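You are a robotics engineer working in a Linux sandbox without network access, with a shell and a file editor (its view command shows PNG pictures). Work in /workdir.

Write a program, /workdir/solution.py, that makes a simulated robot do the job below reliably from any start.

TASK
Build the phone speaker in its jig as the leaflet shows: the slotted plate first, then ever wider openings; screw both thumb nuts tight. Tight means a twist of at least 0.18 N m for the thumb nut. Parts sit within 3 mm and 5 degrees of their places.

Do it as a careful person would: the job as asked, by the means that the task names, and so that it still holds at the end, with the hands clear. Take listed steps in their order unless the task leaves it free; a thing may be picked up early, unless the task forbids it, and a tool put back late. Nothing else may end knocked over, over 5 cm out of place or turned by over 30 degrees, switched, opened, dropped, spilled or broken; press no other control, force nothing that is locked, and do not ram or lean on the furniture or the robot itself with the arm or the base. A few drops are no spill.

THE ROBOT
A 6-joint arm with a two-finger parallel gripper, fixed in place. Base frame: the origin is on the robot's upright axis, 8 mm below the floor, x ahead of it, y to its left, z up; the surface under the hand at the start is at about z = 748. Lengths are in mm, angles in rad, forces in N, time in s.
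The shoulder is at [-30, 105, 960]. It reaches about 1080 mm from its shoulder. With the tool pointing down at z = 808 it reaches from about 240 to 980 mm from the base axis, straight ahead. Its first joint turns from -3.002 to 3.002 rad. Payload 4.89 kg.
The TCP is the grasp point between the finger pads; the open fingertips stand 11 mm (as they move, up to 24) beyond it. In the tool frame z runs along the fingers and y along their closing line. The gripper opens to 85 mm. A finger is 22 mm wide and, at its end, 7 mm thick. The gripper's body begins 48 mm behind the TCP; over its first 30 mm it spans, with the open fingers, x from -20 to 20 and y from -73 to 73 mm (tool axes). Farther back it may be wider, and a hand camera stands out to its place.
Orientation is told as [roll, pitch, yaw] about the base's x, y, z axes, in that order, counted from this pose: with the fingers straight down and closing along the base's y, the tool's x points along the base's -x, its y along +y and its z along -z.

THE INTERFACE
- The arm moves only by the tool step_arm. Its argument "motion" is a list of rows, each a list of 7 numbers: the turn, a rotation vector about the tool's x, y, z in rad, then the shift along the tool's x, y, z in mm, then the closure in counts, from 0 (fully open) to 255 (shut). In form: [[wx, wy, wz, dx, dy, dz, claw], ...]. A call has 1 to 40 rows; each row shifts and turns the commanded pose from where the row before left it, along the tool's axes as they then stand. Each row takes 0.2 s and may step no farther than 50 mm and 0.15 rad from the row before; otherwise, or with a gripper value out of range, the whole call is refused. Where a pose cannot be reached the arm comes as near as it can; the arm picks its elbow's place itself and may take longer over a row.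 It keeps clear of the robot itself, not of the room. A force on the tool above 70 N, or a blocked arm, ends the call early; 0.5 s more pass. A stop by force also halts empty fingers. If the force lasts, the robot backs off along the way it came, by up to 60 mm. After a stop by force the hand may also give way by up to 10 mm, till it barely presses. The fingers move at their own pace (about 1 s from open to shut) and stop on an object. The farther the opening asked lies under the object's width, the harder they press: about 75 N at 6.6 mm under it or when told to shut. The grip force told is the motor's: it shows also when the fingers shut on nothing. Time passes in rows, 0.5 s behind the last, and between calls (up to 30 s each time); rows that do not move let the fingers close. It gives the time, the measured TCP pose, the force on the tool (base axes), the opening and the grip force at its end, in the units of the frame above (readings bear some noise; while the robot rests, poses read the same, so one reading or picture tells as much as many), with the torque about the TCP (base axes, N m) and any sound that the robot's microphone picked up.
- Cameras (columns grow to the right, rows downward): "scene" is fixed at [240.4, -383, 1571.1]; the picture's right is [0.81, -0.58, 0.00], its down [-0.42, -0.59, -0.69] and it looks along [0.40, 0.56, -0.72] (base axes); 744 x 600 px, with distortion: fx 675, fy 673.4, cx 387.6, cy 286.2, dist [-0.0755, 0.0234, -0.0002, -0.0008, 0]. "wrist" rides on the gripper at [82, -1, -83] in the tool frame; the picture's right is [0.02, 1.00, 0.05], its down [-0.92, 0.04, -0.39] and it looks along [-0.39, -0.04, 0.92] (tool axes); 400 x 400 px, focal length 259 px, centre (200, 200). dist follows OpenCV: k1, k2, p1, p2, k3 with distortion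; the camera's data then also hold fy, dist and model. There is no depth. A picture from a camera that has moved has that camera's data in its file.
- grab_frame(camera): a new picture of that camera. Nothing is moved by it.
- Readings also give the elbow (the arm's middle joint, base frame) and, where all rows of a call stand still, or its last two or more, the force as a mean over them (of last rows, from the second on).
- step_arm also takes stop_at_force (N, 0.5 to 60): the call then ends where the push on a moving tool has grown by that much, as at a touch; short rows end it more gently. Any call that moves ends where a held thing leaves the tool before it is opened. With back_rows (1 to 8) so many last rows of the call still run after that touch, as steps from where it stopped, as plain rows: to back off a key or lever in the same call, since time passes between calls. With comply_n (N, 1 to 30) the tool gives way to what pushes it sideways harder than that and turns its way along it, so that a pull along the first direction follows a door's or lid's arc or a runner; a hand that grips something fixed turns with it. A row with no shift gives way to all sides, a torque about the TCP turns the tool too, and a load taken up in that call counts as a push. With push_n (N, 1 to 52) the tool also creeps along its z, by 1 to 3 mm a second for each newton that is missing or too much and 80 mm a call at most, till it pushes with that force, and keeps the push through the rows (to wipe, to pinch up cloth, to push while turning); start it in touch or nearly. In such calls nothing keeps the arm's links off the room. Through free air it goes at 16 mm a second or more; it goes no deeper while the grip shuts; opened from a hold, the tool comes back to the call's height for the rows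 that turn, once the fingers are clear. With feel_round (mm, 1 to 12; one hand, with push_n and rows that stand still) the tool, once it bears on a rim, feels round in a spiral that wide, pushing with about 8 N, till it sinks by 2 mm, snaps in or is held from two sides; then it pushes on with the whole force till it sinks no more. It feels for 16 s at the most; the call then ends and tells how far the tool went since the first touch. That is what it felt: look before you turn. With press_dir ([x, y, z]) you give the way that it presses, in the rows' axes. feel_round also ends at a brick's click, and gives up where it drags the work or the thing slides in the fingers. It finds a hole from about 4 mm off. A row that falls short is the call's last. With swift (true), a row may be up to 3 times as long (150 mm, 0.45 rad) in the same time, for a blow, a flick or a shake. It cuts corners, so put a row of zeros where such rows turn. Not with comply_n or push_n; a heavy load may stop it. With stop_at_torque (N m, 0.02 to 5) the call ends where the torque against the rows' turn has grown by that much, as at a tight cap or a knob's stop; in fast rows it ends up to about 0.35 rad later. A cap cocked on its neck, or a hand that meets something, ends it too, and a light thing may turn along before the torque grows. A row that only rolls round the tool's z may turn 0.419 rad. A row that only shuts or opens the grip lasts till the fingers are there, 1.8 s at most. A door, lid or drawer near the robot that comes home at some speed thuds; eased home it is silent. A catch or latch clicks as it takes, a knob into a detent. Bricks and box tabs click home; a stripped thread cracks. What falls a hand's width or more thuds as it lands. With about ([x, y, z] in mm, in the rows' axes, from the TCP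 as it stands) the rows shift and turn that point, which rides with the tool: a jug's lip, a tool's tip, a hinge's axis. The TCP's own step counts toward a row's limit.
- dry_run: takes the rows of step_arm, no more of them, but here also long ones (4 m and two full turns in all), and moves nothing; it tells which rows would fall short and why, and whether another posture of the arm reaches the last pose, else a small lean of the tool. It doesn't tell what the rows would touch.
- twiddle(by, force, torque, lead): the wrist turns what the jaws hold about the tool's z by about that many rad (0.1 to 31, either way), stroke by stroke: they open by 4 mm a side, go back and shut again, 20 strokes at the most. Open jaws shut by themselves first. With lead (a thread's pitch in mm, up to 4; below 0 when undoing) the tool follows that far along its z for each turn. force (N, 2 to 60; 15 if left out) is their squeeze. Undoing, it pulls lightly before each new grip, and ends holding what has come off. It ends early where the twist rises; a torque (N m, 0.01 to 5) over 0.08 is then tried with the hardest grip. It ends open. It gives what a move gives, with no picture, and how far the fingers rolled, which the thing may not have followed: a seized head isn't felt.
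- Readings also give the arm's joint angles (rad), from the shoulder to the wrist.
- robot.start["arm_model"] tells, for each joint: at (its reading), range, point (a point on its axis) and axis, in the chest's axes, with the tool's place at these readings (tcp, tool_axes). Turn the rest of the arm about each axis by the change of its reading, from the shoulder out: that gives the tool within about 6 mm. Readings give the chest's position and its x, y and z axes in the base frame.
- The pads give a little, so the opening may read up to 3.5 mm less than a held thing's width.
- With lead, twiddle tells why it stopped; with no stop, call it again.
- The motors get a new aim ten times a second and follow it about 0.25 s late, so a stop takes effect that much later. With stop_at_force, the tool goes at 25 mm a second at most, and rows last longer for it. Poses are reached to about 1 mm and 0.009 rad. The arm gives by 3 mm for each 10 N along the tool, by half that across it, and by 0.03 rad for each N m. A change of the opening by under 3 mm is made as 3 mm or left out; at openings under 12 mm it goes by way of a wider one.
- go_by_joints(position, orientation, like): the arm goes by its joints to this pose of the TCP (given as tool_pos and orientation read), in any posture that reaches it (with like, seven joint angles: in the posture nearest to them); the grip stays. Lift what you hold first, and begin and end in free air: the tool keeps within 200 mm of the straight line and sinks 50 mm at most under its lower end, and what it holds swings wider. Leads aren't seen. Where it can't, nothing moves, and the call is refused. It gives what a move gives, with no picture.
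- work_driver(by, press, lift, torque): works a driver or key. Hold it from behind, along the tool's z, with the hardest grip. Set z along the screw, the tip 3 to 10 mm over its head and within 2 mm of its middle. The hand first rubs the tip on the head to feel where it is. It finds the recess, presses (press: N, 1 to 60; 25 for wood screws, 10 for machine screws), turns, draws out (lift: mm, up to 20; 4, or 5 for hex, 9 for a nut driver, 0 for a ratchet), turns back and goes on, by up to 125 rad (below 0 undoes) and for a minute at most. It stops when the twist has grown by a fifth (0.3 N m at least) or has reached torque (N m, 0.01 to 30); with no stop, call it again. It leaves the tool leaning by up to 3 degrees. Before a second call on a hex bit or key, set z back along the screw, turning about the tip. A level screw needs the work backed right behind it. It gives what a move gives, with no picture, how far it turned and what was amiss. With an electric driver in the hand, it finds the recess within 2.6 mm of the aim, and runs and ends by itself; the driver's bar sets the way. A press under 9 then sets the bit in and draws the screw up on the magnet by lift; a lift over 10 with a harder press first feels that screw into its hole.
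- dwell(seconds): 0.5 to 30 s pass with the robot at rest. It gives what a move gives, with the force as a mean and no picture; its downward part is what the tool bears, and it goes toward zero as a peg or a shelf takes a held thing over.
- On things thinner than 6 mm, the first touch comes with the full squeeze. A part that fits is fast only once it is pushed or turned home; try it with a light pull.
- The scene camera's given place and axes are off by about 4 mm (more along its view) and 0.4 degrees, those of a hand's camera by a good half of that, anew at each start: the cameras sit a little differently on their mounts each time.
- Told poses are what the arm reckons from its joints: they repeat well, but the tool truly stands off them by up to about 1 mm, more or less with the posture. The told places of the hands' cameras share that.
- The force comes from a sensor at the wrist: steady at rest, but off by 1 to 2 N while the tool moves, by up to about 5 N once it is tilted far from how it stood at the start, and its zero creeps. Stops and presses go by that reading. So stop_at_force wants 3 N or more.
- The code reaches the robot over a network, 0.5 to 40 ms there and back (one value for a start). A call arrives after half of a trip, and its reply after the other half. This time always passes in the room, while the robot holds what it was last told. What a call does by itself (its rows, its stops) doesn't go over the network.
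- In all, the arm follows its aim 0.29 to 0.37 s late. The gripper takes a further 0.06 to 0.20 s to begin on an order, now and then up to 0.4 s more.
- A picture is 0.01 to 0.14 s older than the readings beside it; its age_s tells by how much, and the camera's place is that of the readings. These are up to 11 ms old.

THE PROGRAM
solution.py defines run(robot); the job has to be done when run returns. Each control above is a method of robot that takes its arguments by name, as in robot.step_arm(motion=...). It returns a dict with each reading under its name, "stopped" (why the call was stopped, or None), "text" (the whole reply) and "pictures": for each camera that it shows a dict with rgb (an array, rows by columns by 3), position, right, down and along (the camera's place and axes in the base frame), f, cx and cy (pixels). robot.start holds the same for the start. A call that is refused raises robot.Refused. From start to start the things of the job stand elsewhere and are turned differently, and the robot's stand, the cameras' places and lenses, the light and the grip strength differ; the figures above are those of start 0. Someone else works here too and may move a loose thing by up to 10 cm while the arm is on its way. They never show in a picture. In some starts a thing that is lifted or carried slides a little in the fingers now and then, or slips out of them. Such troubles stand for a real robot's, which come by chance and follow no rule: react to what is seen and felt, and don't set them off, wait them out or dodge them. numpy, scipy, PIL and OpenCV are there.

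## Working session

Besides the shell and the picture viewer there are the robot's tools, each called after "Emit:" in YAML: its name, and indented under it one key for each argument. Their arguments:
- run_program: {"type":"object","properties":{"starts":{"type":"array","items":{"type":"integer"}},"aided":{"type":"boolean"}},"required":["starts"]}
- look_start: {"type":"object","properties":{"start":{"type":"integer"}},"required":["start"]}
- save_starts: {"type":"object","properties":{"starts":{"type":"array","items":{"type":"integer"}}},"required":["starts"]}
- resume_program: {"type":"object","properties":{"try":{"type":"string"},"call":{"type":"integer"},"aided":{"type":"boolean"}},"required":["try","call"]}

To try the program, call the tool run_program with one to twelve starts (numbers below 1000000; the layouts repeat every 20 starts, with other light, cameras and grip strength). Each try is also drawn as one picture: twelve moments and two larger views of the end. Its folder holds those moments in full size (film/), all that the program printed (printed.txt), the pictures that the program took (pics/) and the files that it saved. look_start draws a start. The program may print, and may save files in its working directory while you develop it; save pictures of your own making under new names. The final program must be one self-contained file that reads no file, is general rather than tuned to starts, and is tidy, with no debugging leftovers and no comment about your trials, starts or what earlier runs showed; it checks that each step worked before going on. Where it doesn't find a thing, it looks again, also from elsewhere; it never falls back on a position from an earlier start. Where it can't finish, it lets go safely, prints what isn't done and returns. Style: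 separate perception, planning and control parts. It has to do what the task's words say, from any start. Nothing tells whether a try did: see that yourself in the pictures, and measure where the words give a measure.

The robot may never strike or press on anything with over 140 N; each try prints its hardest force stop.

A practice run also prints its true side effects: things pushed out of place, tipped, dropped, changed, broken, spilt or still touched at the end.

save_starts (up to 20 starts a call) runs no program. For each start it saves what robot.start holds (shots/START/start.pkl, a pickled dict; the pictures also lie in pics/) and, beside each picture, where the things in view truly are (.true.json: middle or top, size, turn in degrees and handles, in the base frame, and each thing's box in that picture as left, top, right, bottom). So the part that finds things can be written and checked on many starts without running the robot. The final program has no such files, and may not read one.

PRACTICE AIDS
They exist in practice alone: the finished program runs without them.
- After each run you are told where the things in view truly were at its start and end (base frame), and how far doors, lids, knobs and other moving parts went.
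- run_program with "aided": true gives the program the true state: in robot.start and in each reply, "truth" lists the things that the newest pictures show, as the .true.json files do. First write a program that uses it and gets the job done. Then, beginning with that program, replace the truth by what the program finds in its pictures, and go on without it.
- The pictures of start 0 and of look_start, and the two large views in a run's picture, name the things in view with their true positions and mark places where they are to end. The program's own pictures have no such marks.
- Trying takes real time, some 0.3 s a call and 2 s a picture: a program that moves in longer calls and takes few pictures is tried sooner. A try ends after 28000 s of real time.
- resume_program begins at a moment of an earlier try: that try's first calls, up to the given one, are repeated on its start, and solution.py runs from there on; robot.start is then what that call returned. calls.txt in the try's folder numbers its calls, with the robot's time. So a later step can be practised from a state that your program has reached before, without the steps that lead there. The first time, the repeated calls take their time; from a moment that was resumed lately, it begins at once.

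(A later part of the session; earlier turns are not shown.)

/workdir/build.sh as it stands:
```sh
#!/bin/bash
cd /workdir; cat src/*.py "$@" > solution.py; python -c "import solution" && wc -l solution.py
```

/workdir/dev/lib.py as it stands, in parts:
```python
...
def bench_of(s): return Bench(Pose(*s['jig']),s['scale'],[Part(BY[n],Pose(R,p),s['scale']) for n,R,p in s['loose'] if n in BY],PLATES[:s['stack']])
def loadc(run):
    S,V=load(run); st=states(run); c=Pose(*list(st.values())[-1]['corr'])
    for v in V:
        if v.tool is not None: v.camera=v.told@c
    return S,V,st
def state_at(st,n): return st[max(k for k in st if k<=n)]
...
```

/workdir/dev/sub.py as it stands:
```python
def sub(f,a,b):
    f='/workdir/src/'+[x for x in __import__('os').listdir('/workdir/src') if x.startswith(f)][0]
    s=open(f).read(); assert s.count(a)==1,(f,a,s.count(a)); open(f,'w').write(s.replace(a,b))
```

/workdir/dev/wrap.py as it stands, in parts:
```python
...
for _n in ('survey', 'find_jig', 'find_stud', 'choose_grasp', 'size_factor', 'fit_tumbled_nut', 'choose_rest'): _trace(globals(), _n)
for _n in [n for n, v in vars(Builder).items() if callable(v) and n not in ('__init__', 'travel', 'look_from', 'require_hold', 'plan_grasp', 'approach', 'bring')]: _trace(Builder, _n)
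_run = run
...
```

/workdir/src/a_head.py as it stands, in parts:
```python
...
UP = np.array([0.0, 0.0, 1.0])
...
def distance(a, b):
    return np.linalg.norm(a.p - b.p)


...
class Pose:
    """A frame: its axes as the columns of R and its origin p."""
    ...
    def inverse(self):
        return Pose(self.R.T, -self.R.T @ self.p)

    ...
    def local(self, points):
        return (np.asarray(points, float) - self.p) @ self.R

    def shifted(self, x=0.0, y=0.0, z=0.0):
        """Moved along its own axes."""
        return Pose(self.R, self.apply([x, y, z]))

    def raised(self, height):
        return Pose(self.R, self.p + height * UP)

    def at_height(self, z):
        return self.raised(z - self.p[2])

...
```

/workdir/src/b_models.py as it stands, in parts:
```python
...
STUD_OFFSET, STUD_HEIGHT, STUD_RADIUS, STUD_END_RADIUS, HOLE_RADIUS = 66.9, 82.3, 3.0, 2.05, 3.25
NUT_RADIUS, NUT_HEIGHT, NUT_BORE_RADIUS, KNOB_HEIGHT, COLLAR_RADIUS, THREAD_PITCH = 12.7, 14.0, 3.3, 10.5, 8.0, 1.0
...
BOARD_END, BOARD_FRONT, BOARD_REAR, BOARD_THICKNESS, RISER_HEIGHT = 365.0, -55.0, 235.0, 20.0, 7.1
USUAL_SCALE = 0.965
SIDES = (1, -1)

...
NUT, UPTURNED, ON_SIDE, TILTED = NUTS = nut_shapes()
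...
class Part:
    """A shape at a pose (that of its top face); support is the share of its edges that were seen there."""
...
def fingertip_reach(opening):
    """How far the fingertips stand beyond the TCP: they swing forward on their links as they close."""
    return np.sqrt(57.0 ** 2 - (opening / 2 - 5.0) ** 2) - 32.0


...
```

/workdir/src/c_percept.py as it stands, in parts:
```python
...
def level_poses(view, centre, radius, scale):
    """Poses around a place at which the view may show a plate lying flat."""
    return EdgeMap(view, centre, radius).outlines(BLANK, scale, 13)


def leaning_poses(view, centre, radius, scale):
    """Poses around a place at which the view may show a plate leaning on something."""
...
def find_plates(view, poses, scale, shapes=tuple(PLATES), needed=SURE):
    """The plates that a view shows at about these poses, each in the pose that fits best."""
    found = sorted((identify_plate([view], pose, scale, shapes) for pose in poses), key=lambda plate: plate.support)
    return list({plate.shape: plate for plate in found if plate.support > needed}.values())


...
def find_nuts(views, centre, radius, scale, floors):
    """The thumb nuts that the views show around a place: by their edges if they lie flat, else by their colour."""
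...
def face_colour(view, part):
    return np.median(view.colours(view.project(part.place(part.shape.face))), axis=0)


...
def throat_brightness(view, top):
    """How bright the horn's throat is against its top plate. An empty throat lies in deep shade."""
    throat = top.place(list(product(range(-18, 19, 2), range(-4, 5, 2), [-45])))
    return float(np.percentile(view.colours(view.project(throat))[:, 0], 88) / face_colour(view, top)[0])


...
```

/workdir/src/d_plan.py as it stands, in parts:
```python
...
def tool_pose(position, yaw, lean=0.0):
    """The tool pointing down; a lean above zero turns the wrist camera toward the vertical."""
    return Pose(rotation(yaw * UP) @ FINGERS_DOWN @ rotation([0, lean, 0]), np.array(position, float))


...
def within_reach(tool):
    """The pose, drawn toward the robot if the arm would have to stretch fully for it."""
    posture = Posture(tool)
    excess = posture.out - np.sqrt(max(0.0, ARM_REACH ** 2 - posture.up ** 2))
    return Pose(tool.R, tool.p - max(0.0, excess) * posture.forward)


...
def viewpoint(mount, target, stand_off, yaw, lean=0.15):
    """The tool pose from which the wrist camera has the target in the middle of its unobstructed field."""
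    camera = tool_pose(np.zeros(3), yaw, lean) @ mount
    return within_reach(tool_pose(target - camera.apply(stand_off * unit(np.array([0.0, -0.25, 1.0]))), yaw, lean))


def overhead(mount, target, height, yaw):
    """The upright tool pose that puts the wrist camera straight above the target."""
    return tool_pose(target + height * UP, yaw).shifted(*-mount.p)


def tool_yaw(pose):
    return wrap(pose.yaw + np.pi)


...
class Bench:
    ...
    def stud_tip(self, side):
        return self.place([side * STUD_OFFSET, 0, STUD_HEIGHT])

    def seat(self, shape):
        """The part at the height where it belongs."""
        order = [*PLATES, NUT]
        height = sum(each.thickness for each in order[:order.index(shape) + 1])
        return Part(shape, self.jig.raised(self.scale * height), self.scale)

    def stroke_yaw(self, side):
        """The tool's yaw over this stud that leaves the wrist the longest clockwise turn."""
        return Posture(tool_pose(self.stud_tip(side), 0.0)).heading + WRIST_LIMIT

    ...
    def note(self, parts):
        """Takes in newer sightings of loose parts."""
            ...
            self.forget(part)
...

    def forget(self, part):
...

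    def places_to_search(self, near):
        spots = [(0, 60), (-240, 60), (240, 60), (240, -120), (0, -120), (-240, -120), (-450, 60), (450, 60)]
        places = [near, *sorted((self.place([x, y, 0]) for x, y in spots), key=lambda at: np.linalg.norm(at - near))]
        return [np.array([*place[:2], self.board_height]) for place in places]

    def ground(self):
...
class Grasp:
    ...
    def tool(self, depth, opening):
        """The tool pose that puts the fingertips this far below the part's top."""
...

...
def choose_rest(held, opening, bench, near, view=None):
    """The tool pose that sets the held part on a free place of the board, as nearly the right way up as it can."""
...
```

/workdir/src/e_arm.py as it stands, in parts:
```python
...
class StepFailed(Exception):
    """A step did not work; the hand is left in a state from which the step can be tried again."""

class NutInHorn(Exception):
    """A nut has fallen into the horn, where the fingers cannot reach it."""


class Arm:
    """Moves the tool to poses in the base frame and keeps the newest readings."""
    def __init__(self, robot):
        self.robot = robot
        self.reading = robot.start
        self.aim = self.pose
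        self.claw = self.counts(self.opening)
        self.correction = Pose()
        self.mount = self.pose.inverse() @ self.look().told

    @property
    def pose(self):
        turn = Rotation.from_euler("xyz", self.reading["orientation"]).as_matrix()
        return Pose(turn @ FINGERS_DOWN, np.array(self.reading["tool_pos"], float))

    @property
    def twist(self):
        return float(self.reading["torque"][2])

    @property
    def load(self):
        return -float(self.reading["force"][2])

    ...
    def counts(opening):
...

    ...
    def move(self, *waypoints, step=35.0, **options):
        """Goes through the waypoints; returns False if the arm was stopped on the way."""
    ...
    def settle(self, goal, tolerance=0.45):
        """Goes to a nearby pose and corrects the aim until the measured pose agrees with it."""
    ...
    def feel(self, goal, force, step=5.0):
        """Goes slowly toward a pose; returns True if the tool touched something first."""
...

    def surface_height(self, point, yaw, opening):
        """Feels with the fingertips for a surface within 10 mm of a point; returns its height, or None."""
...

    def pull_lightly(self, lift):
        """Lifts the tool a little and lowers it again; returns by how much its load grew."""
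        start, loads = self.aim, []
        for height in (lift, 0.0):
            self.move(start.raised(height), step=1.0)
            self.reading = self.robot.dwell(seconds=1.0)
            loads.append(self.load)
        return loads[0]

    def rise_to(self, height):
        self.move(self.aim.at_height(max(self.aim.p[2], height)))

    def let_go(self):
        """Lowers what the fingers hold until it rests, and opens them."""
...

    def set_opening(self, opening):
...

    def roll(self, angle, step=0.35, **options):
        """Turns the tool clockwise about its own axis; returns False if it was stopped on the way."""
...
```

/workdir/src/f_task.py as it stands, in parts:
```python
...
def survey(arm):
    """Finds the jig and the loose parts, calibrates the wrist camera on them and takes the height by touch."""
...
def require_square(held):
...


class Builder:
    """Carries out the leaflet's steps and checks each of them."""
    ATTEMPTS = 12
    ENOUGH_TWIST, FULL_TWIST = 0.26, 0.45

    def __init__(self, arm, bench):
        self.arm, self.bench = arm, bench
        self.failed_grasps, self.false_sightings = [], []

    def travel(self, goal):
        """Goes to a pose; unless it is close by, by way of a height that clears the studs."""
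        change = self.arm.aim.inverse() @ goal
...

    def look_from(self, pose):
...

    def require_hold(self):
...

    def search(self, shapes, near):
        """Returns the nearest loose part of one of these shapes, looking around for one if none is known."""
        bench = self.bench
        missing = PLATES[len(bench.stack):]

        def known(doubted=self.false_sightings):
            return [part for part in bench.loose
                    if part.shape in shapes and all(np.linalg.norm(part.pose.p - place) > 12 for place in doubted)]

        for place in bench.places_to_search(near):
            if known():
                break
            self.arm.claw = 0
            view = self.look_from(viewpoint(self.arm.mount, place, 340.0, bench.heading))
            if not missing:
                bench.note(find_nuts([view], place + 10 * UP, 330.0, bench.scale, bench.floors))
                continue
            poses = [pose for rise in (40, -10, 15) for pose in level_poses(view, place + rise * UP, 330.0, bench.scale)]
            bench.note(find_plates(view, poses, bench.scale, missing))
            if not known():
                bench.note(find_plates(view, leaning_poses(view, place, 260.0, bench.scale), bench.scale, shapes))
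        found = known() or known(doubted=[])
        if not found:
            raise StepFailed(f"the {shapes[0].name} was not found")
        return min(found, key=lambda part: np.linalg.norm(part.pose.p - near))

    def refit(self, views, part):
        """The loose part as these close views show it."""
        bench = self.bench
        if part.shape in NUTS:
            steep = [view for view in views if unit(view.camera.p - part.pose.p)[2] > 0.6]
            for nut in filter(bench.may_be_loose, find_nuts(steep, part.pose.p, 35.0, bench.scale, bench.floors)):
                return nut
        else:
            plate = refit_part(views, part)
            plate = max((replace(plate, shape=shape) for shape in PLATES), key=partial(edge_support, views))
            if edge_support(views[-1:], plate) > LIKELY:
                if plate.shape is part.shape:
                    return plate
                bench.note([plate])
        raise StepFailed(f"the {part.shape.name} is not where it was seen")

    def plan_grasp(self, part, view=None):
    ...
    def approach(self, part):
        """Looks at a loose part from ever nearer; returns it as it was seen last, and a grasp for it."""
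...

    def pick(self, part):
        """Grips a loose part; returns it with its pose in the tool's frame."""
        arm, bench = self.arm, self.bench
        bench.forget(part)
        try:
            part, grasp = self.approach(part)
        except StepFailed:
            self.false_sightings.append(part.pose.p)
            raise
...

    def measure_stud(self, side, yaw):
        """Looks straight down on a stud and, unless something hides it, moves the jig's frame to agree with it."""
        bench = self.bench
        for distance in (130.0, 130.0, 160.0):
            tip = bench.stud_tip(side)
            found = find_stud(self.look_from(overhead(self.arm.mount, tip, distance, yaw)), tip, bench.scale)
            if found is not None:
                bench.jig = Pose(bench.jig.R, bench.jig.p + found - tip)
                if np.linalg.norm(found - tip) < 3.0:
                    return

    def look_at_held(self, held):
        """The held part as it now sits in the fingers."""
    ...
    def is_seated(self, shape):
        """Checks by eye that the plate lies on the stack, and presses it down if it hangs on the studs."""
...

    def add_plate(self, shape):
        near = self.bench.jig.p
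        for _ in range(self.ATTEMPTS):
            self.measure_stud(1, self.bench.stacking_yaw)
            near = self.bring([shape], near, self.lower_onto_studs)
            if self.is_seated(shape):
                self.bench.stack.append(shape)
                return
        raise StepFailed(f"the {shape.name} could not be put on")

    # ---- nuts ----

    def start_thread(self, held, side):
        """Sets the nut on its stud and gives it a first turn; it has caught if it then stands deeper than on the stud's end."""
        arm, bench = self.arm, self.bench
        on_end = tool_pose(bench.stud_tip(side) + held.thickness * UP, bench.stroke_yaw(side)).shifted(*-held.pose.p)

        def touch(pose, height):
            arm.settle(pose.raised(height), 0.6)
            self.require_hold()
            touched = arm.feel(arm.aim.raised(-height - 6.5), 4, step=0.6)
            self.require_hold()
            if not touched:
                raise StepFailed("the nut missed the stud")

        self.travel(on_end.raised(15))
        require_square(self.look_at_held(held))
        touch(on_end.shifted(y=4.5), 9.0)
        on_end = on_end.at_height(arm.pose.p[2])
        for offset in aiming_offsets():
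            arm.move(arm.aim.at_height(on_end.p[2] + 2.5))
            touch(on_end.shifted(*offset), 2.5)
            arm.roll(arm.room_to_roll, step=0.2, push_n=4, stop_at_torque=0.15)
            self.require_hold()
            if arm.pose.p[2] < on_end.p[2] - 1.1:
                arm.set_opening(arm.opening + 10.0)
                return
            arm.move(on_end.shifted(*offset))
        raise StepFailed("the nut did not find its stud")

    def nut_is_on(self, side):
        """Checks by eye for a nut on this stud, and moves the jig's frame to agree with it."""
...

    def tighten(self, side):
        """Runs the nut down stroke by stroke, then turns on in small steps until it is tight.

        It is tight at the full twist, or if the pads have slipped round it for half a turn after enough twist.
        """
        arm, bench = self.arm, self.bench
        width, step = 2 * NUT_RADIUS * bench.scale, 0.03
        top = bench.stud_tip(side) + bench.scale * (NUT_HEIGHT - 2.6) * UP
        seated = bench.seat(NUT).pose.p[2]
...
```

View /workdir/dev/a.png

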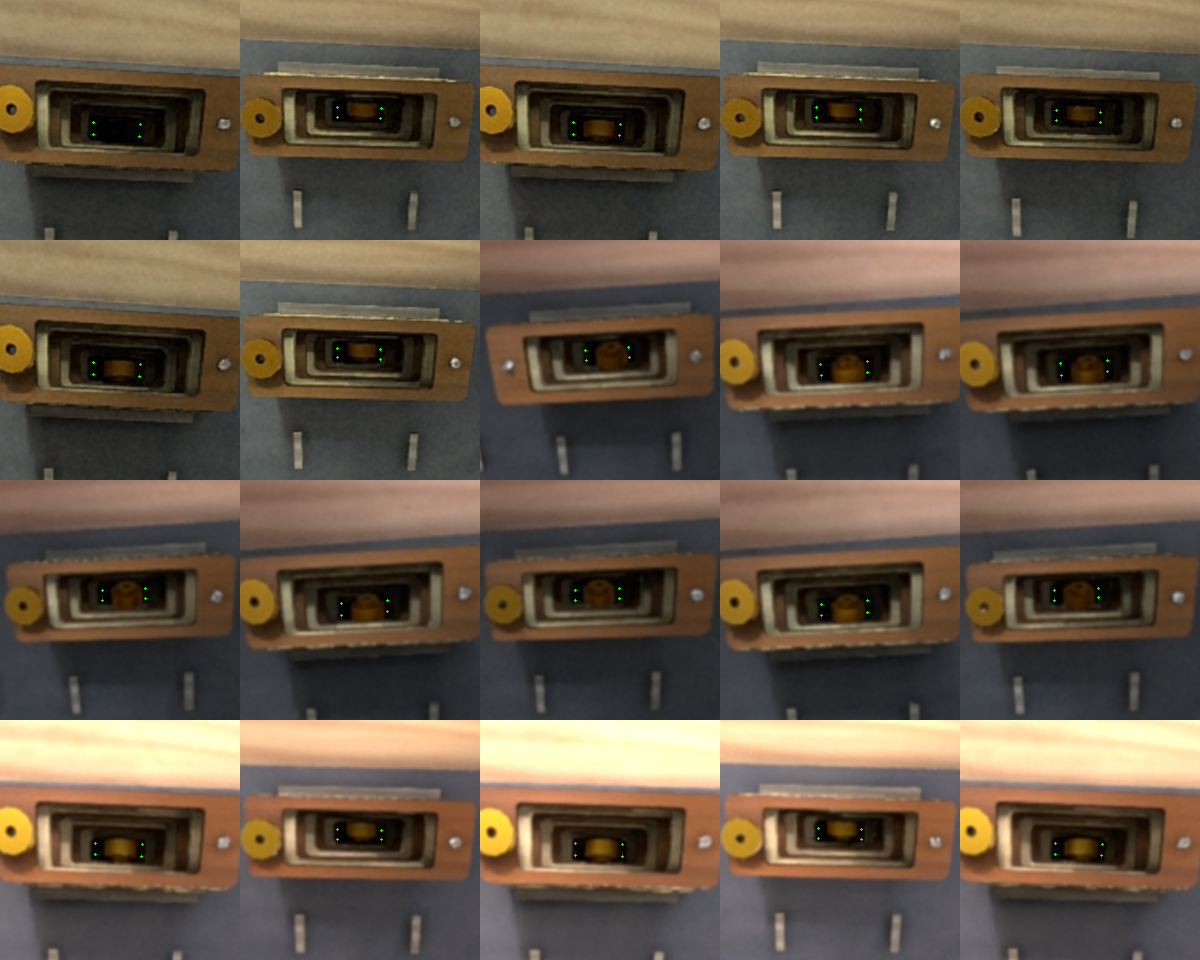

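```bash
cd /workdir && cat > dev/thr2.py <<'E'
exec(open('/workdir/dev/lib.py').read())
for run in sys.argv[1:]:
    run=run.split('/')[-1]
    try: S,V,st=loadc(run)
    except Exception as e: print(run,'-'); continue
    out=[];fc=None
    for i,(s,v) in enumerate(zip(S,V)):
        try: b=bench_of(state_at(st,s[0]))
        except ValueError: continue
        if len(b.stack)<8 or v.tool is None: continue
        c=b.jig.local(v.camera.p)
        if abs(c[0])<80 and abs(c[1])<15:
            top=b.seat(PLATES[-1]); out.append(throat_brightness(v,top)); fc=face_colour(v,top)
    if out: print(run,len(out),f"{min(out):.2f} {max(out):.2f}",fc.round())
E
python dev/thr2.py runs/012_* runs/014_* runs/015_* runs/016_* runs/017_*; grep -n "mean" runs/017_start128/log.txt | head -5
```

```text
012_start104 11 0.07 0.13 [46. 33. 19.]
012_start105 9 0.07 0.11 [55. 40. 30.]
012_start106 11 0.07 0.15 [91. 67. 40.]
012_start108 7 0.08 0.11 [57. 38. 20.]
012_start109 7 0.08 0.12 [66. 41. 19.]
012_start110 7 0.07 0.22 [110.  77.  46.]
012_start111 23 0.07 1.82 [46. 46. 40.]
015_start120 62 0.06 0.21 [50. 39. 22.]
015_start121 46 0.09 0.12 [52. 33. 19.]
015_start122 26 0.06 0.38 [48. 28. 14.]
015_start123 28 0.09 0.35 [75. 60. 45.]
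016_start124 76 0.08 0.16 [53. 31. 20.]
016_start125 57 0.03 0.25 [130.  78.  46.]
016_start126 49 0.08 1.10 [73. 49. 32.]
016_start127 29 0.07 0.15 [68. 59. 42.]
017_start128 7 0.10 0.17 [95. 66. 22.]
017_start129 9 0.07 0.14 [42. 26. 17.]
017_start130 7 0.05 0.20 [31. 21. 12.]
017_start131 11 0.06 0.11 [81. 66. 50.]
017_start132 7 0.10 0.21 [79. 63. 29.]
017_start133 7 0.09 0.21 [58. 48. 34.]
43:  #22 t47.9 step9  p[636.7,-35.5,933.1] o[0.0,-0.002,1.869] F[0.3,0.4,0.2] T[-0.05,0.03,0.0] w28.4 g0.0 mean force: [0.55,-0.19,0.55]
57:  #30 t56.9 step1  p[629.0,-90.1,796.8] o[-0.009,0.002,1.869] F[0.3,0.1,1.4] T[0.02,0.03,0.02] w15.6 g41.1 mean force: [0.38,0.01,1.15]
75:  #42 t72.0 step1  p[628.0,90.0,805.0] o[0.01,0.007,1.639] F[-0.1,-0.1,0.7] T[0.0,-0.01,0.03] w22.4 g0.1 mean force: [0.1,0.36,0.41]
93:  #48 t78.4 step10  p[839.8,164.5,929.1] o[0.007,0.0,1.445] F[0.5,0.0,0.4] T[0.0,0.05,0.02] w66.8 g0.1 mean force: [0.92,0.05,0.64]
106:  #55 t86.5 step1  p[829.3,114.8,792.8] o[0.002,0.007,1.445] F[0.3,0.0,0.3] T[0.0,0.02,0.03] w54.4 g40.7 mean force: [0.26,-0.03,0.47]
```

```bash
cd /workdir && grep -l twiddle dev/*.py; grep -c twid runs/02[0-3]*/log.txt runs/01[89]*/log.txt; cat dev/x4.py dev/x6.py; grep -h twid runs/02[0-3]*/log.txt | cut -c1-420 | head; cat dev/mkstate.py; tail -30 dev/state_gen.py | cut -c1-200
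```

```text
dev/x1.py
runs/020_start131/log.txt:0
runs/021_start131/log.txt:0
runs/022_start128/log.txt:0
runs/023_start133/log.txt:0
runs/018_start133/log.txt:0
runs/019_start128/log.txt:0
runs/019_start133/log.txt:0
def run(robot):
    arm = Arm(robot); B = Builder(arm, survey(arm)); bench = B.bench; side = 1
    B.measure_stud(side, bench.stroke_yaw(side))
    held = B.pick(B.search(NUT, bench.stud_tip(side)))
    B.travel(arm.aim.raised(100)); arm.look()
    B.start_thread(held, side); B.nut_is_on(side)
    # side views of the nut on the stud
    for lean in (-0.5, -0.9):
        B.look_from(viewpoint(arm.mount, bench.stud_tip(side) + 5 * UP, 170.0, bench.heading, lean))
    arm.move(arm.aim.raised(60))
    with suppress(StepFailed): B.tighten(side)
    B.nut_is_on(side)
def _series(arm, robot, step, n, limit, tag, **k):
    out = []
    for i in range(n):
        arm.reading = robot.step_arm(motion=[[0, 0, step, 0, 0, 0, arm.claw]], **k); arm.aim = arm.aim.turned(step)
        out.append('%.2f' % arm.twist + ('!' if 'heard' in arm.reading['text'] else ''))
        if abs(arm.twist) > limit or abs(arm.reading['joint angles'][-1]) > 2.9: break
    print(tag, step, ' '.join(out), 'z', arm.pose.p[2], 'j', arm.reading['joint angles'][-1])
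def run(robot):
    arm = Arm(robot)
    _series(arm, robot, 0.39, int((arm.reading['joint angles'][-1] - 2.8) / -0.39), 9, 'open')
    arm.set_opening(13)
    _series(arm, robot, -0.1, 45, 1.5, 'back')
    arm.set_opening(36); arm.move(arm.aim.raised(80))
import sys,pickle
st=pickle.load(open(f'/workdir/runs/{sys.argv[1]}/state.pkl','rb'))[int(sys.argv[2])]
P=lambda R,p: f"Pose(np.array({R.tolist()}),np.array({p.tolist()}))"
open('/workdir/dev/state_gen.py','w').write(f'''

def survey(arm):
    arm.correction = {P(*st['corr'])}
    by = {{s.name: s for s in PLATES + [NUT]}}
    return Bench({P(*st['jig'])}, {st['scale']}, [{', '.join(f"Part(by[{n!r}], {P(R,p)}, {st['scale']})" for n,R,p in st['loose'])}], PLATES[:{st['stack']}])
''')
print(st['name'],st['stack'],[n for n,_,_ in st['loose']])


def survey(arm):
    arm.correction = Pose(np.array([[0.9999924146686586, 0.002233293228630786, -0.00319108233970923], [-0.002228211910698626, 0.9999962454871033, 0.0015950183002904615], [0.00319463250231901, -0.00158
    by = {s.name: s for s in PLATES + [NUT]}
    return Bench(Pose(np.array([[0.22304912983149283, 0.9748072043647472, 0.0], [-0.9748072043647472, 0.22304912983149283, 0.0], [0.0, 0.0, 1.0]]),np.array([614.6387219593167, 120.55754205540907, 778.
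```

```bash
cd /workdir && cat > /tmp/ed.py <<'E'
exec(open('dev/sub.py').read())
sub('e','''

class NutInHorn(Exception):
    """A nut has fallen into the horn, where the fingers cannot reach it."""
''','')
sub('e','''    @property
    def load(self):
        return -float(self.reading["force"][2])

''','')
s=open('src/e_arm.py').read()
a=s.index('    def pull_lightly'); b=s.index('    def rise_to')
s=s[:a]+s[b:]
s=s.rstrip('\n')+'''

    def unscrew(self, turns):
        """Undoes the nut between the open fingers; they end up holding it if it has come off."""
        self.reading = self.robot.twiddle(by=-2 * np.pi * turns, lead=-THREAD_PITCH)
        self.aim = self.pose


'''
open('src/e_arm.py','w').write(s)

s=open('src/f_task.py').read()
a=s.index('    def search('); b=s.index('    def refit(')
s=s[:a]+'''    def known(self, shapes):
        """The loose parts of these shapes, leaving out sightings that a closer look did not bear out."""
        return [part for part in self.bench.loose if part.shape in shapes
                and all(np.linalg.norm(part.pose.p - place) > 12 for place in self.false_sightings)]

    def look_for(self, shapes, near):
        """Looks down on the board around a place and notes the loose parts there."""
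        bench = self.bench
        place = np.array([*near[:2], bench.board_height])
        self.arm.claw = 0
        view = self.look_from(viewpoint(self.arm.mount, place, 340.0, bench.heading))
        if NUT in shapes:
            bench.note(find_nuts([view], place + 10 * UP, 330.0, bench.scale, bench.floors))
            return
        poses = [pose for rise in (40, -10, 15) for pose in level_poses(view, place + rise * UP, 330.0, bench.scale)]
        bench.note(find_plates(view, poses, bench.scale, PLATES[len(bench.stack):]))
        if not self.known(shapes):
            bench.note(find_plates(view, leaning_poses(view, place, 260.0, bench.scale), bench.scale, shapes))

    def search(self, shapes, near):
        """Returns the nearest loose part of one of these shapes, looking around for one if none is known."""
        for place in self.bench.places_to_search(near):
            if not self.known(shapes):
                self.look_for(shapes, place)
        found = self.known(shapes) or [part for part in self.bench.loose if part.shape in shapes]
        if not found:
            raise StepFailed(f"the {shapes[0].name} was not found")
        return min(found, key=lambda part: np.linalg.norm(part.pose.p - near))

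'''+s[b:]

a=s.index('    def pick('); b=s.index('    def measure_stud(')
s=s[:a]+'''    def grip(self, part, grasp):
        """Closes the fingers on a part; returns it with its pose in the tool's frame."""
        arm = self.arm
        self.failed_grasps.append(grasp)
        self.travel(grasp.hover)
        depth = grasp.depth
        if arm.feel(grasp.tool(depth, grasp.opening), 5):
            depth = grasp.pose.local(arm.pose.p)[2] + fingertip_reach(grasp.opening) - 1.0
        if depth < 3.0:
            raise StepFailed("something is in the fingers' way")
        narrow, wide = sorted([grasp.width, grasp.span])
        arm.settle(grasp.tool(depth, grasp.span), 0.8)
        arm.set_opening(narrow - 7.0)
        if not arm.holding or not narrow - 4.0 < arm.opening < wide + 2.0:
            arm.set_opening(max(grasp.opening, arm.opening + 4.0))
            raise StepFailed(f"the fingers did not close on the {part.shape.name}")
        self.failed_grasps, self.false_sightings = [], []
        centring = Pose(p=np.array([0.0, -arm.pose.local(grasp.pose.p)[1], 0.0]))
        return replace(part, pose=centring @ arm.pose.inverse() @ part.pose)

    def pick(self, part):
        """Grips a loose part, and lifts it higher than usual if it hangs far down from the fingers."""
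        self.bench.forget(part)
        try:
            part, grasp = self.approach(part)
        except StepFailed:
            self.false_sightings.append(part.pose.p)
            raise
        held = self.grip(part, grasp)
        hang = self.arm.pose.p[2] - part.place(part.shape.points)[:, 2].min()
        if hang > 25.0:
            self.arm.rise_to(self.bench.travel_height + hang - 15.0)
        return held

    def put_down(self, held):
        """Sets the held part down on a free place and looks how it lies. Returns about where that is."""
        arm, bench = self.arm, self.bench
        with suppress(StepFailed):
            self.require_hold()
            view = None
            if held.shape in NUTS:
                middle = bench.place([np.copysign(230, bench.jig.local(arm.pose.p)[0]), 70, 0])
                view = self.look_from(viewpoint(arm.mount, middle, 260.0, bench.heading))
            rest = choose_rest(held, arm.opening, bench, arm.pose.p, view)
            self.travel(rest.at_height(bench.travel_height + 20))
        arm.let_go()
        place = arm.pose.p
        arm.rise_to(bench.travel_height)
        self.look_for(NUTS if held.shape in NUTS else [held.shape], place)
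        return place

    def bring(self, shapes, near, put_on):
        """One attempt to pick a part up and put it on. Returns about where the part is afterwards."""
        part = self.search(shapes, near)
        try:
            held = self.pick(part)
        except StepFailed:
            return part.pose.p
        try:
            put_on(require_square(held))
        except StepFailed:
            return self.put_down(held)
        return self.arm.pose.p

'''+s[b:]
s=s.replace('for distance in (130.0, 130.0, 160.0):','for height in (130.0, 130.0, 160.0):').replace('overhead(self.arm.mount, tip, distance, yaw)','overhead(self.arm.mount, tip, height, yaw)')

a=s.index('    def add_plate('); b=s.index('    # ---- nuts')
s=s[:a]+'''    def add_plate(self, shape):
        bench = self.bench
        near = bench.jig.p
        for _ in range(self.ATTEMPTS):
            self.measure_stud(1, bench.stacking_yaw)
            near = self.bring([shape], near, self.lower_onto_studs)
            if self.is_seated(shape):
                bench.forget(bench.seat(shape))
                bench.stack.append(shape)
                return
        raise StepFailed(f"the {shape.name} could not be put on")

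'''+s[b:]

s=s.replace('''        self.travel(on_end.raised(15))
        require_square(self.look_at_held(held))
        touch(on_end.shifted(y=4.5), 9.0)
''','''        self.travel(on_end.shifted(y=45.0 * side).raised(9.0))
        require_square(self.look_at_held(held))
        touch(on_end.shifted(y=4.5 * side), 9.0)
''')

a=s.index('    def tighten(')
s=s[:a]+'''    def straddle_nut(self, nut, yaw):
        """Puts the open fingers on either side of a nut that is on its stud."""
        arm, width = self.arm, 2 * NUT_RADIUS * nut.scale
        goal = tool_pose(nut.pose.p + (fingertip_reach(width) - 10.0 * nut.scale) * UP, yaw)
        arm.claw = arm.counts(width + 10.0)
        if distance(arm.aim, goal) > 10:
            self.travel(goal.raised(18))
            arm.feel(goal, 5)
        arm.settle(goal, 0.9)

    def screw_down(self, side):
        """Runs the nut down stroke by stroke, then turns on in small steps until it is tight.

        It is tight at the full twist, or if the pads have slipped round it for half a turn after enough twist.
        """
        arm, bench = self.arm, self.bench
        nut, width, step = bench.started_nut(side), 2 * NUT_RADIUS * bench.scale, 0.03
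        most, slipped = 0.0, 0.0
        for _ in range(12):
            self.straddle_nut(nut, bench.stroke_yaw(side))
            idle, room = arm.twist, arm.room_to_roll
            arm.set_opening(width - 11.0)
            self.require_hold()
            arm.roll(room, push_n=4, stop_at_torque=0.12)
            while arm.holding and arm.room_to_roll > step and most < self.FULL_TWIST and slipped < np.pi:
                arm.roll(step)
                most = max(most, arm.twist - idle)
                slipped += step * (most > self.ENOUGH_TWIST)
            advance = bench.scale * THREAD_PITCH * (room - arm.room_to_roll) / (2 * np.pi)
            nut = replace(nut, pose=nut.pose.at_height(max(bench.seat(NUT).pose.p[2], nut.pose.p[2] - advance)))
            arm.set_opening(width + 10.0)
            if most >= self.FULL_TWIST or slipped >= np.pi:
                return
        raise StepFailed("the nut turns without getting tight")

    def nut_is_down(self, side):
        """Checks by touch that the nut bears on the stack."""
        top = np.array([*self.bench.stud_tip(side)[:2], self.bench.seat(NUT).pose.p[2]])
        self.arm.rise_to(top[2] + 55)
        height = self.arm.surface_height(top, tool_yaw(self.arm.aim), 14.0)
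        return height is not None and abs(height - top[2]) < 2.5

    def add_nut(self, side):
        bench = self.bench
        near = bench.place([side * BOARD_END, 0, 0])
        for _ in range(self.ATTEMPTS):
            self.measure_stud(side, bench.stroke_yaw(side))
            near = self.bring(NUTS, near, partial(self.start_thread, side=side))
            if self.nut_is_on(side):
                bench.screwed.add(side)
                return
            if not self.horn_is_empty():
                self.clear_horn()
                return
        raise StepFailed("the nut could not be started on its stud")

    def tighten_nut(self, side):
        for _ in range(3):
            if not self.nut_is_on(side):
                self.bench.screwed.remove(side)
                return
            with suppress(StepFailed):
                self.screw_down(side)
                if self.nut_is_down(side):
                    self.bench.tight.add(side)
                    return
        raise StepFailed("the nut could not be screwed down")

    # ---- a nut that has fallen into the horn ----

    def look_into_horn(self, x):
        bench = self.bench
        self.arm.claw = 0
        return self.look_from(overhead(self.arm.mount, bench.place([x, 0, STUD_HEIGHT]), 130.0, bench.stacking_yaw))

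    def horn_is_empty(self):
        return throat_brightness(self.look_into_horn(0), self.bench.seat(PLATES[-1])) < 0.3

    def take_off_nut(self, side):
        arm, bench = self.arm, self.bench
        for _ in range(3):
            if not self.nut_is_on(side):
                bench.screwed.remove(side)
                bench.tight.discard(side)
                return
            nut = bench.started_nut(side)
            self.straddle_nut(nut, bench.heading)
            held = replace(nut, pose=arm.pose.inverse() @ nut.pose)
            arm.unscrew(4)
            if arm.holding:
                arm.set_opening(arm.opening - 7.0)
                self.put_down(held)
        raise StepFailed("the nut could not be taken off again")

    def take_off_plate(self):
        arm, bench = self.arm, self.bench
        shape = bench.stack.pop()
        for _ in range(self.ATTEMPTS):
            self.measure_stud(1, bench.stacking_yaw)
            with suppress(StepFailed):
                held = self.grip(bench.seat(shape), self.plan_grasp(bench.seat(shape)))
                if arm.feel(arm.aim.at_height(bench.travel_height), 5):
                    arm.let_go()
                else:
                    self.put_down(held)
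            if not self.is_seated(shape):
                return
        raise StepFailed(f"the {shape.name} could not be taken off again")

    def lift_out_nut(self):
        """Lays the fallen nut on the board if it stands high enough above the stack; returns whether it is gone."""
        bench, lifted = self.bench, False
        for _ in range(4):
            views = [self.look_into_horn(x) for x in (-30, 60)]
            nut = next(find_nuts(views, bench.place([0, 0, 20]), 50.0, bench.scale, bench.floors), None)
            if nut is None:
                return lifted
            bench.note([nut])
            if nut.middle[2] < bench.stack_height + 2.0:
                break
            with suppress(StepFailed):
                self.put_down(self.pick(nut))
                lifted = True
        return False

    def clear_horn(self):
        """Takes the speaker apart until the fingers can reach the fallen nut."""
        for side in sorted(self.bench.screwed):
            self.take_off_nut(side)
        while not self.lift_out_nut() and self.bench.stack:
            self.take_off_plate()

    # ---- the whole job ----

    def steps_left(self):
        """What is still to do, in the leaflet's order, by name."""
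        bench = self.bench
        return {**{f"put on the {shape.name}": partial(self.add_plate, shape) for shape in PLATES[len(bench.stack):]},
                **{f"start the {name} nut": partial(self.add_nut, side)
                   for side, name in SIDES.items() if side not in bench.screwed},
                **{f"tighten the {name} nut": partial(self.tighten_nut, side)
                   for side, name in SIDES.items() if side not in bench.tight}}

    def build(self):
        for _ in range(self.MOST_STEPS):
            step = next(iter(self.steps_left().values()), None)
            if step is None:
                return
            step()
        raise StepFailed("too many steps had to be done again")


def run(robot):
    arm, builder = Arm(robot), None
    try:
        builder = Builder(arm, survey(arm))
        builder.build()
        print("The speaker is built and both thumb nuts are tight.")
    except (StepFailed, robot.Refused) as problem:
        print(f"Not done: {', '.join(builder.steps_left()) if builder else 'the whole job'} ({problem}).")
    finally:
        arm.let_go()
        arm.move(within_reach(arm.aim.raised(150)))
'''
s=s.replace("    ATTEMPTS = 12\n","    ATTEMPTS, MOST_STEPS = 12, 50\n")
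open('src/f_task.py','w').write(s)
sub('a' if 'SIDES = (1, -1)' in open('src/a_head.py').read() else 'b','SIDES = (1, -1)','SIDES = {1: "right", -1: "left"}')
sub('d','''        places = [near, *sorted((self.place([x, y, 0]) for x, y in spots), key=lambda at: np.linalg.norm(at - near))]
        return [np.array([*place[:2], self.board_height]) for place in places]
''','''        return [near, *sorted((self.place([x, y, 0]) for x, y in spots), key=lambda at: np.linalg.norm(at - near))]
''')
sub('d','''    def stroke_yaw(self, side):''','''    def started_nut(self, side):
        """The nut as it stands on this stud after its first turn."""
        return Part(NUT, Pose(p=self.stud_tip(side) + self.scale * (NUT_HEIGHT - 2.6) * UP), self.scale)

    def stroke_yaw(self, side):''')
E
python /tmp/ed.py && ./build.sh && python -c "import solution" && grep -n ">> add_nut\|DROPPED" runs/025_start135/log.txt runs/025_start134/log.txt | cut -c1-140; cat dev/dn.py
```

```text
1726 solution.py
runs/025_start135/log.txt:401:>> add_nut [1]
runs/025_start135/log.txt:470:!! start_thread FAILED DROPPED row 16 of 19
runs/025_start135/log.txt:523:!! start_thread FAILED DROPPED row 13 of 26
runs/025_start135/log.txt:606:!! start_thread FAILED DROPPED row 20 of 26
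runs/025_start135/log.txt:739:>> add_nut [-1]
runs/025_start134/log.txt:418:>> add_nut [1]
runs/025_start134/log.txt:451:!! start_thread FAILED DROPPED row 16 of 27
runs/025_start134/log.txt:518:!! start_thread FAILED DROPPED row 16 of 19
runs/025_start134/log.txt:726:!! start_thread FAILED DROPPED row 16 of 25
runs/025_start134/log.txt:859:>> add_nut [-1]
DROPS = [0, 3]
Builder.ATTEMPTS = 20
```

```bash
cd /workdir && cat > dev/horn.py <<'E'


# ---- practice only: lets the second nut go over the horn once ----
_st0 = Builder.start_thread
_HORN = dict(n=1, side=-1)
def _st(self, held, side):
    if side == _HORN['side'] and _HORN['n']:
        _HORN['n'] -= 1
        rng = np.random.default_rng()
        at = self.bench.place([rng.uniform(-35, 35), rng.uniform(-8, 8), STUD_HEIGHT + 25])
        self.travel(tool_pose(at, self.bench.stroke_yaw(side)).shifted(*-held.pose.p))
        self.arm.set_opening(40); self.arm.move(self.arm.aim)
        raise StepFailed('DROPPED into the horn')
    return _st0(self, held, side)
Builder.start_thread = _st
E
sed -n 395,403p runs/025_start135/log.txt | cut -c1-150; python - <<'E'
import pickle
for r in ('135','134','120','124','125','121'):
    st=pickle.load(open(f'/workdir/runs/025_start{r}/state.pkl','rb'))
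    print(r,[(k,v['name']) for k,v in st.items() if v['stack']==8][:2])
E
```

```text
>> is_seated [horn plate 7]
  #199 t266.4 step2  p[656.5,-103.4,891.8] o[0.011,0.002,1.444] F[0.3,0.1,0.0] T[0.0,0.04,-0.01] w62.9 g0.0 
  #200 t268.1 step5  p[656.2,-88.5,891.7] o[0.002,-0.002,1.444] F[0.6,0.3,0.2] T[-0.04,0.07,0.0] w85.3 g0.0 
  #201 shot 55 wrist
<< is_seated True 
<< add_plate None 
>> add_nut [1]
>> nut_is_on [1]
  #202 t271.0 step11  p[590.3,-113.5,901.1] o[0.005,-0.002,2.351] F[0.9,0.6,-0.7] T[-0.06,0.12,0.0] w85.3 g0.1 
135 [(201, 'nut_is_on'), (203, 'measure_stud')]
134 [(218, 'nut_is_on'), (221, 'measure_stud')]
120 [(216, 'nut_is_on'), (218, 'measure_stud')]
124 [(207, 'nut_is_on'), (209, 'measure_stud')]
125 [(208, 'nut_is_on'), (210, 'measure_stud')]
121 [(210, 'nut_is_on'), (212, 'measure_stud')]
```

```bash
cd /workdir && sed -i "s/'plan_grasp', 'approach', 'bring')/'plan_grasp', 'approach', 'bring', 'known', 'steps_left', 'build', 'look_into_horn')/" dev/wrap.py && python dev/mkstate.py 025_start135 201 && ./build.sh dev/state_gen.py dev/horn.py dev/wrap.py
```

```text
nut_is_on 8 ['thumb nut', 'thumb nut']
1812 solution.py
```

Emit:
resume_program:
  try: "025_start135"
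  call: 201

```text
start 135: the program ran to its end; ended at 1536 s after 571 calls; force stops 0; side effects: speaker plate6 was dropped, not set down; picture: runs/026_start135/film.png
truly, at the start (base frame, mm): phone slot plate middle [740.0, -293.0, 769.0], turned -98.0 degrees; horn plate middle [755.0, 77.0, 768.0], turned 96.0 degrees; horn plate middle [667.0, 89.0, 768.0], turned 87.0 degrees; horn plate middle [861.0, -117.0, 768.0], turned -82.0 degrees; horn plate middle [623.0, -310.0, 768.0], turned 67.0 degrees; horn plate middle [880.0, 85.0, 768.0], turned 71.0 degrees; horn plate middle [832.0, -328.0, 768.0], turned -96.0 degrees; horn plate middle [758.0, -115.0, 768.0], turned -97.0 degrees; thumb nut middle [753.0, 231.0, 763.0], turned -161.0 degrees; thumb nut middle [645.0, -418.0, 763.0], turned 98.0 degrees; speaker back middle [658.0, -103.0, 803.0], turned -97.0 degrees
truly, at the end (base frame, mm): phone slot plate middle [658.0, -103.0, 774.0], turned -97.0 degrees; horn plate middle [659.0, -103.0, 784.0], turned 83.0 degrees; horn plate middle [659.0, -103.0, 793.0], turned 83.0 degrees; horn plate middle [659.0, -103.0, 802.0], turned -97.0 degrees; horn plate middle [659.0, -103.0, 810.0], turned 83.0 degrees; horn plate middle [659.0, -103.0, 819.0], turned 83.0 degrees; horn plate middle [630.0, -327.0, 761.0], turned 174.0 degrees; horn plate middle [659.0, -103.0, 828.0], turned -97.0 degrees; thumb nut middle [706.0, 17.0, 763.0], turned 150.0 degrees; thumb nut middle [747.0, -333.0, 763.0], turned -90.0 degrees
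Not done: put on the horn plate 7, start the right nut, start the left nut, tighten the right nut, tighten the left nut (the horn plate 7 was not found).
```

View /workdir/runs/026_start135/film.png

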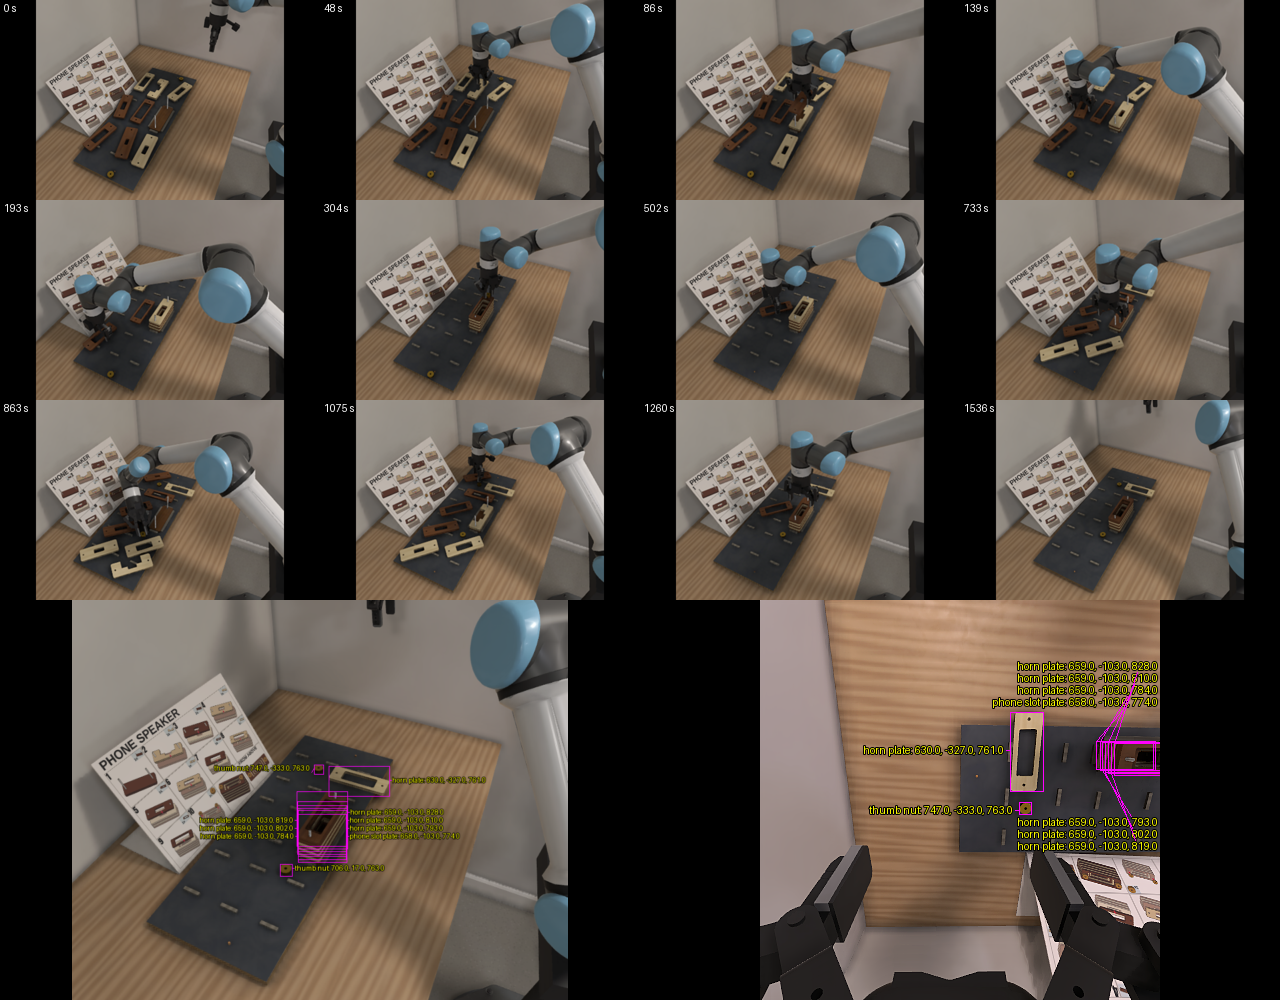

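```bash
cd /workdir; grep -n "^!!\|take_off\|lift_out\|>> add_\|twid\|horn_is\|<< is_seated\|<< fit_tumbled\|heard" runs/026_start135/log.txt | cut -c1-330 | head -120
```

```text
3:>> add_nut [1]
52:>> add_nut [-1]
84:!! start_thread FAILED DROPPED into the horn
92:<< fit_tumbled_nut <thumb nut on its side [658.12 -99.88 795.38] rv[-0.    7.48] yaw -5.58 s0.97> 
93:<< fit_tumbled_nut <thumb nut on its side [1088.79 -155.34  674.97] rv[0.   5.03] yaw 52.15 s0.76> 
94:<< fit_tumbled_nut <thumb nut on its side [1001.6  -278.27  682.73] rv[-0.    6.14] yaw -94.37 s0.70> 
101:>> horn_is_empty []
104:<< horn_is_empty False 
106:>> take_off_nut [1]
116:  #55 t444.0 twid0 {'by': -25.13,'lead': -1.0} p[648.9,-167.2,880.5] o[-0.009,-0.003,2.142] F[0.4,0.2,-0.8] T[-0.02,0.07,-0.02] w25.2 g91.6 fingers rolled: -14.835 | strokes: 6 | stopped: it has come off its thread and is still held
129:<< fit_tumbled_nut <thumb nut on its side [649.52 -71.08 756.97] rv[  0.  -16.8] yaw 174.46 s0.96> 
130:<< fit_tumbled_nut <thumb nut on its side [1081.2    13.98  660.88] rv[-0.   21.17] yaw -65.60 s0.31> 
131:<< fit_tumbled_nut <thumb nut on its side [1050.54  -44.31  671.41] rv[-0.   20.16] yaw -53.11 s0.63> 
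132:<< fit_tumbled_nut <thumb nut on its side [ 968.18 -292.97  660.84] rv[ 0.   15.27] yaw 82.18 s0.84> 
139:<< take_off_nut None 
140:>> lift_out_nut []
145:<< fit_tumbled_nut <thumb nut on its side [657.79 -99.65 792.81] rv[-0.    6.02] yaw -6.85 s0.96> 
146:<< lift_out_nut False 
147:>> take_off_plate []
176:<< is_seated False 
177:<< take_off_plate None 
178:>> lift_out_nut []
183:<< fit_tumbled_nut <thumb nut on its side [654.91 -99.33 793.86] rv[-0.   -7.27] yaw -8.94 s0.91> 
184:<< lift_out_nut False 
185:>> take_off_plate []
214:<< is_seated False 
215:<< take_off_plate None 
216:>> lift_out_nut []
221:<< fit_tumbled_nut <thumb nut on its side [658.4  -99.76 793.57] rv[-0.    8.31] yaw -6.05 s0.96> 
222:<< lift_out_nut False 
223:>> take_off_plate []
256:<< is_seated False 
257:<< take_off_plate None 
258:>> lift_out_nut []
263:<< fit_tumbled_nut <thumb nut on its side [654.26 -99.15 794.29] rv[-0.   -9.11] yaw -11.51 s0.87> 
264:<< lift_out_nut False 
265:>> take_off_plate []
295:<< is_seated False 
296:<< take_off_plate None 
297:>> lift_out_nut []
302:<< fit_tumbled_nut <thumb nut on its side [657.56 -99.63 794.25] rv[-0.    8.43] yaw -6.31 s0.95> 
303:<< lift_out_nut False 
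304:>> take_off_plate []
333:<< is_seated False 
334:<< take_off_plate None 
335:>> lift_out_nut []
340:<< fit_tumbled_nut <thumb nut on its side [658.58 -99.77 796.3 ] rv[-0.   11.26] yaw -6.64 s0.92> 
341:<< lift_out_nut False 
342:>> take_off_plate []
374:<< is_seated False 
375:<< take_off_plate None 
376:>> lift_out_nut []
381:<< fit_tumbled_nut <thumb nut on its side [657.36 -99.88 794.77] rv[-0.    5.94] yaw -5.92 s0.95> 
382:<< lift_out_nut False 
383:>> take_off_plate []
412:<< is_seated False 
413:<< take_off_plate None 
414:>> lift_out_nut []
419:<< fit_tumbled_nut <thumb nut on its side [652.75 -98.26 789.62] rv[ -0.   -20.74] yaw -14.30 s0.89> 
420:<< lift_out_nut False 
421:>> take_off_plate []
450:<< is_seated False 
451:<< take_off_plate None 
452:>> lift_out_nut []
457:<< fit_tumbled_nut <thumb nut on its side [654.09 -98.58 791.  ] rv[ -0.   -12.79] yaw -7.16 s0.97> 
463:<< fit_tumbled_nut <thumb nut on its side [657.43 -99.18 796.62] rv[-0.    5.27] yaw -9.04 s0.98> 
468:<< fit_tumbled_nut <thumb nut on its side [658.87 -99.28 791.11] rv[-0.    6.05] yaw -7.80 s0.98> 
474:<< fit_tumbled_nut <thumb nut on its side [658.83 -99.29 791.08] rv[-0.    5.82] yaw -8.15 s0.98> 
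495:<< fit_tumbled_nut <tilted thumb nut [1107.82 -184.43  648.38] rv[ -0.   -47.24] yaw -138.61 s0.53> 
496:<< fit_tumbled_nut <thumb nut on its side [ 802.84 -129.95  788.66] rv[ 0.   29.16] yaw 126.22 s0.35> 
497:<< fit_tumbled_nut <thumb nut on its side [ 811.51 -112.6   704.79] rv[ 0.   22.54] yaw 144.19 s0.21> 
498:<< fit_tumbled_nut <thumb nut on its side [1067.64 -215.02  671.21] rv[ 0.   16.15] yaw 45.01 s0.70> 
505:<< lift_out_nut True 
508:>> add_plate [slotted plate]
558:<< is_seated True 
560:>> add_plate [horn plate 1]
582:!! refit FAILED the horn plate 1 is not where it was seen
583:!! pick FAILED the horn plate 1 is not where it was seen
588:<< is_seated False 
609:!! refit FAILED the horn plate 1 is not where it was seen
610:!! pick FAILED the horn plate 1 is not where it was seen
615:<< is_seated False 
691:<< is_seated True 
693:>> add_plate [horn plate 2]
744:<< is_seated True 
746:>> add_plate [horn plate 3]
792:<< is_seated True 
794:>> add_plate [horn plate 4]
845:<< is_seated True 
847:>> add_plate [horn plate 5]
897:<< is_seated True 
899:>> add_plate [horn plate 6]
922:!! grip FAILED something is in the fingers' way
923:!! pick FAILED something is in the fingers' way
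928:<< is_seated False 
955:!! grip FAILED something is in the fingers' way
956:!! pick FAILED something is in the fingers' way
961:<< is_seated True 
963:>> add_plate [horn plate 7]
1008:<< is_seated False 
1063:<< is_seated False 
1120:<< is_seated False 
1165:!! search FAILED the horn plate 7 was not found
1166:!! add_plate FAILED the horn plate 7 was not found
```

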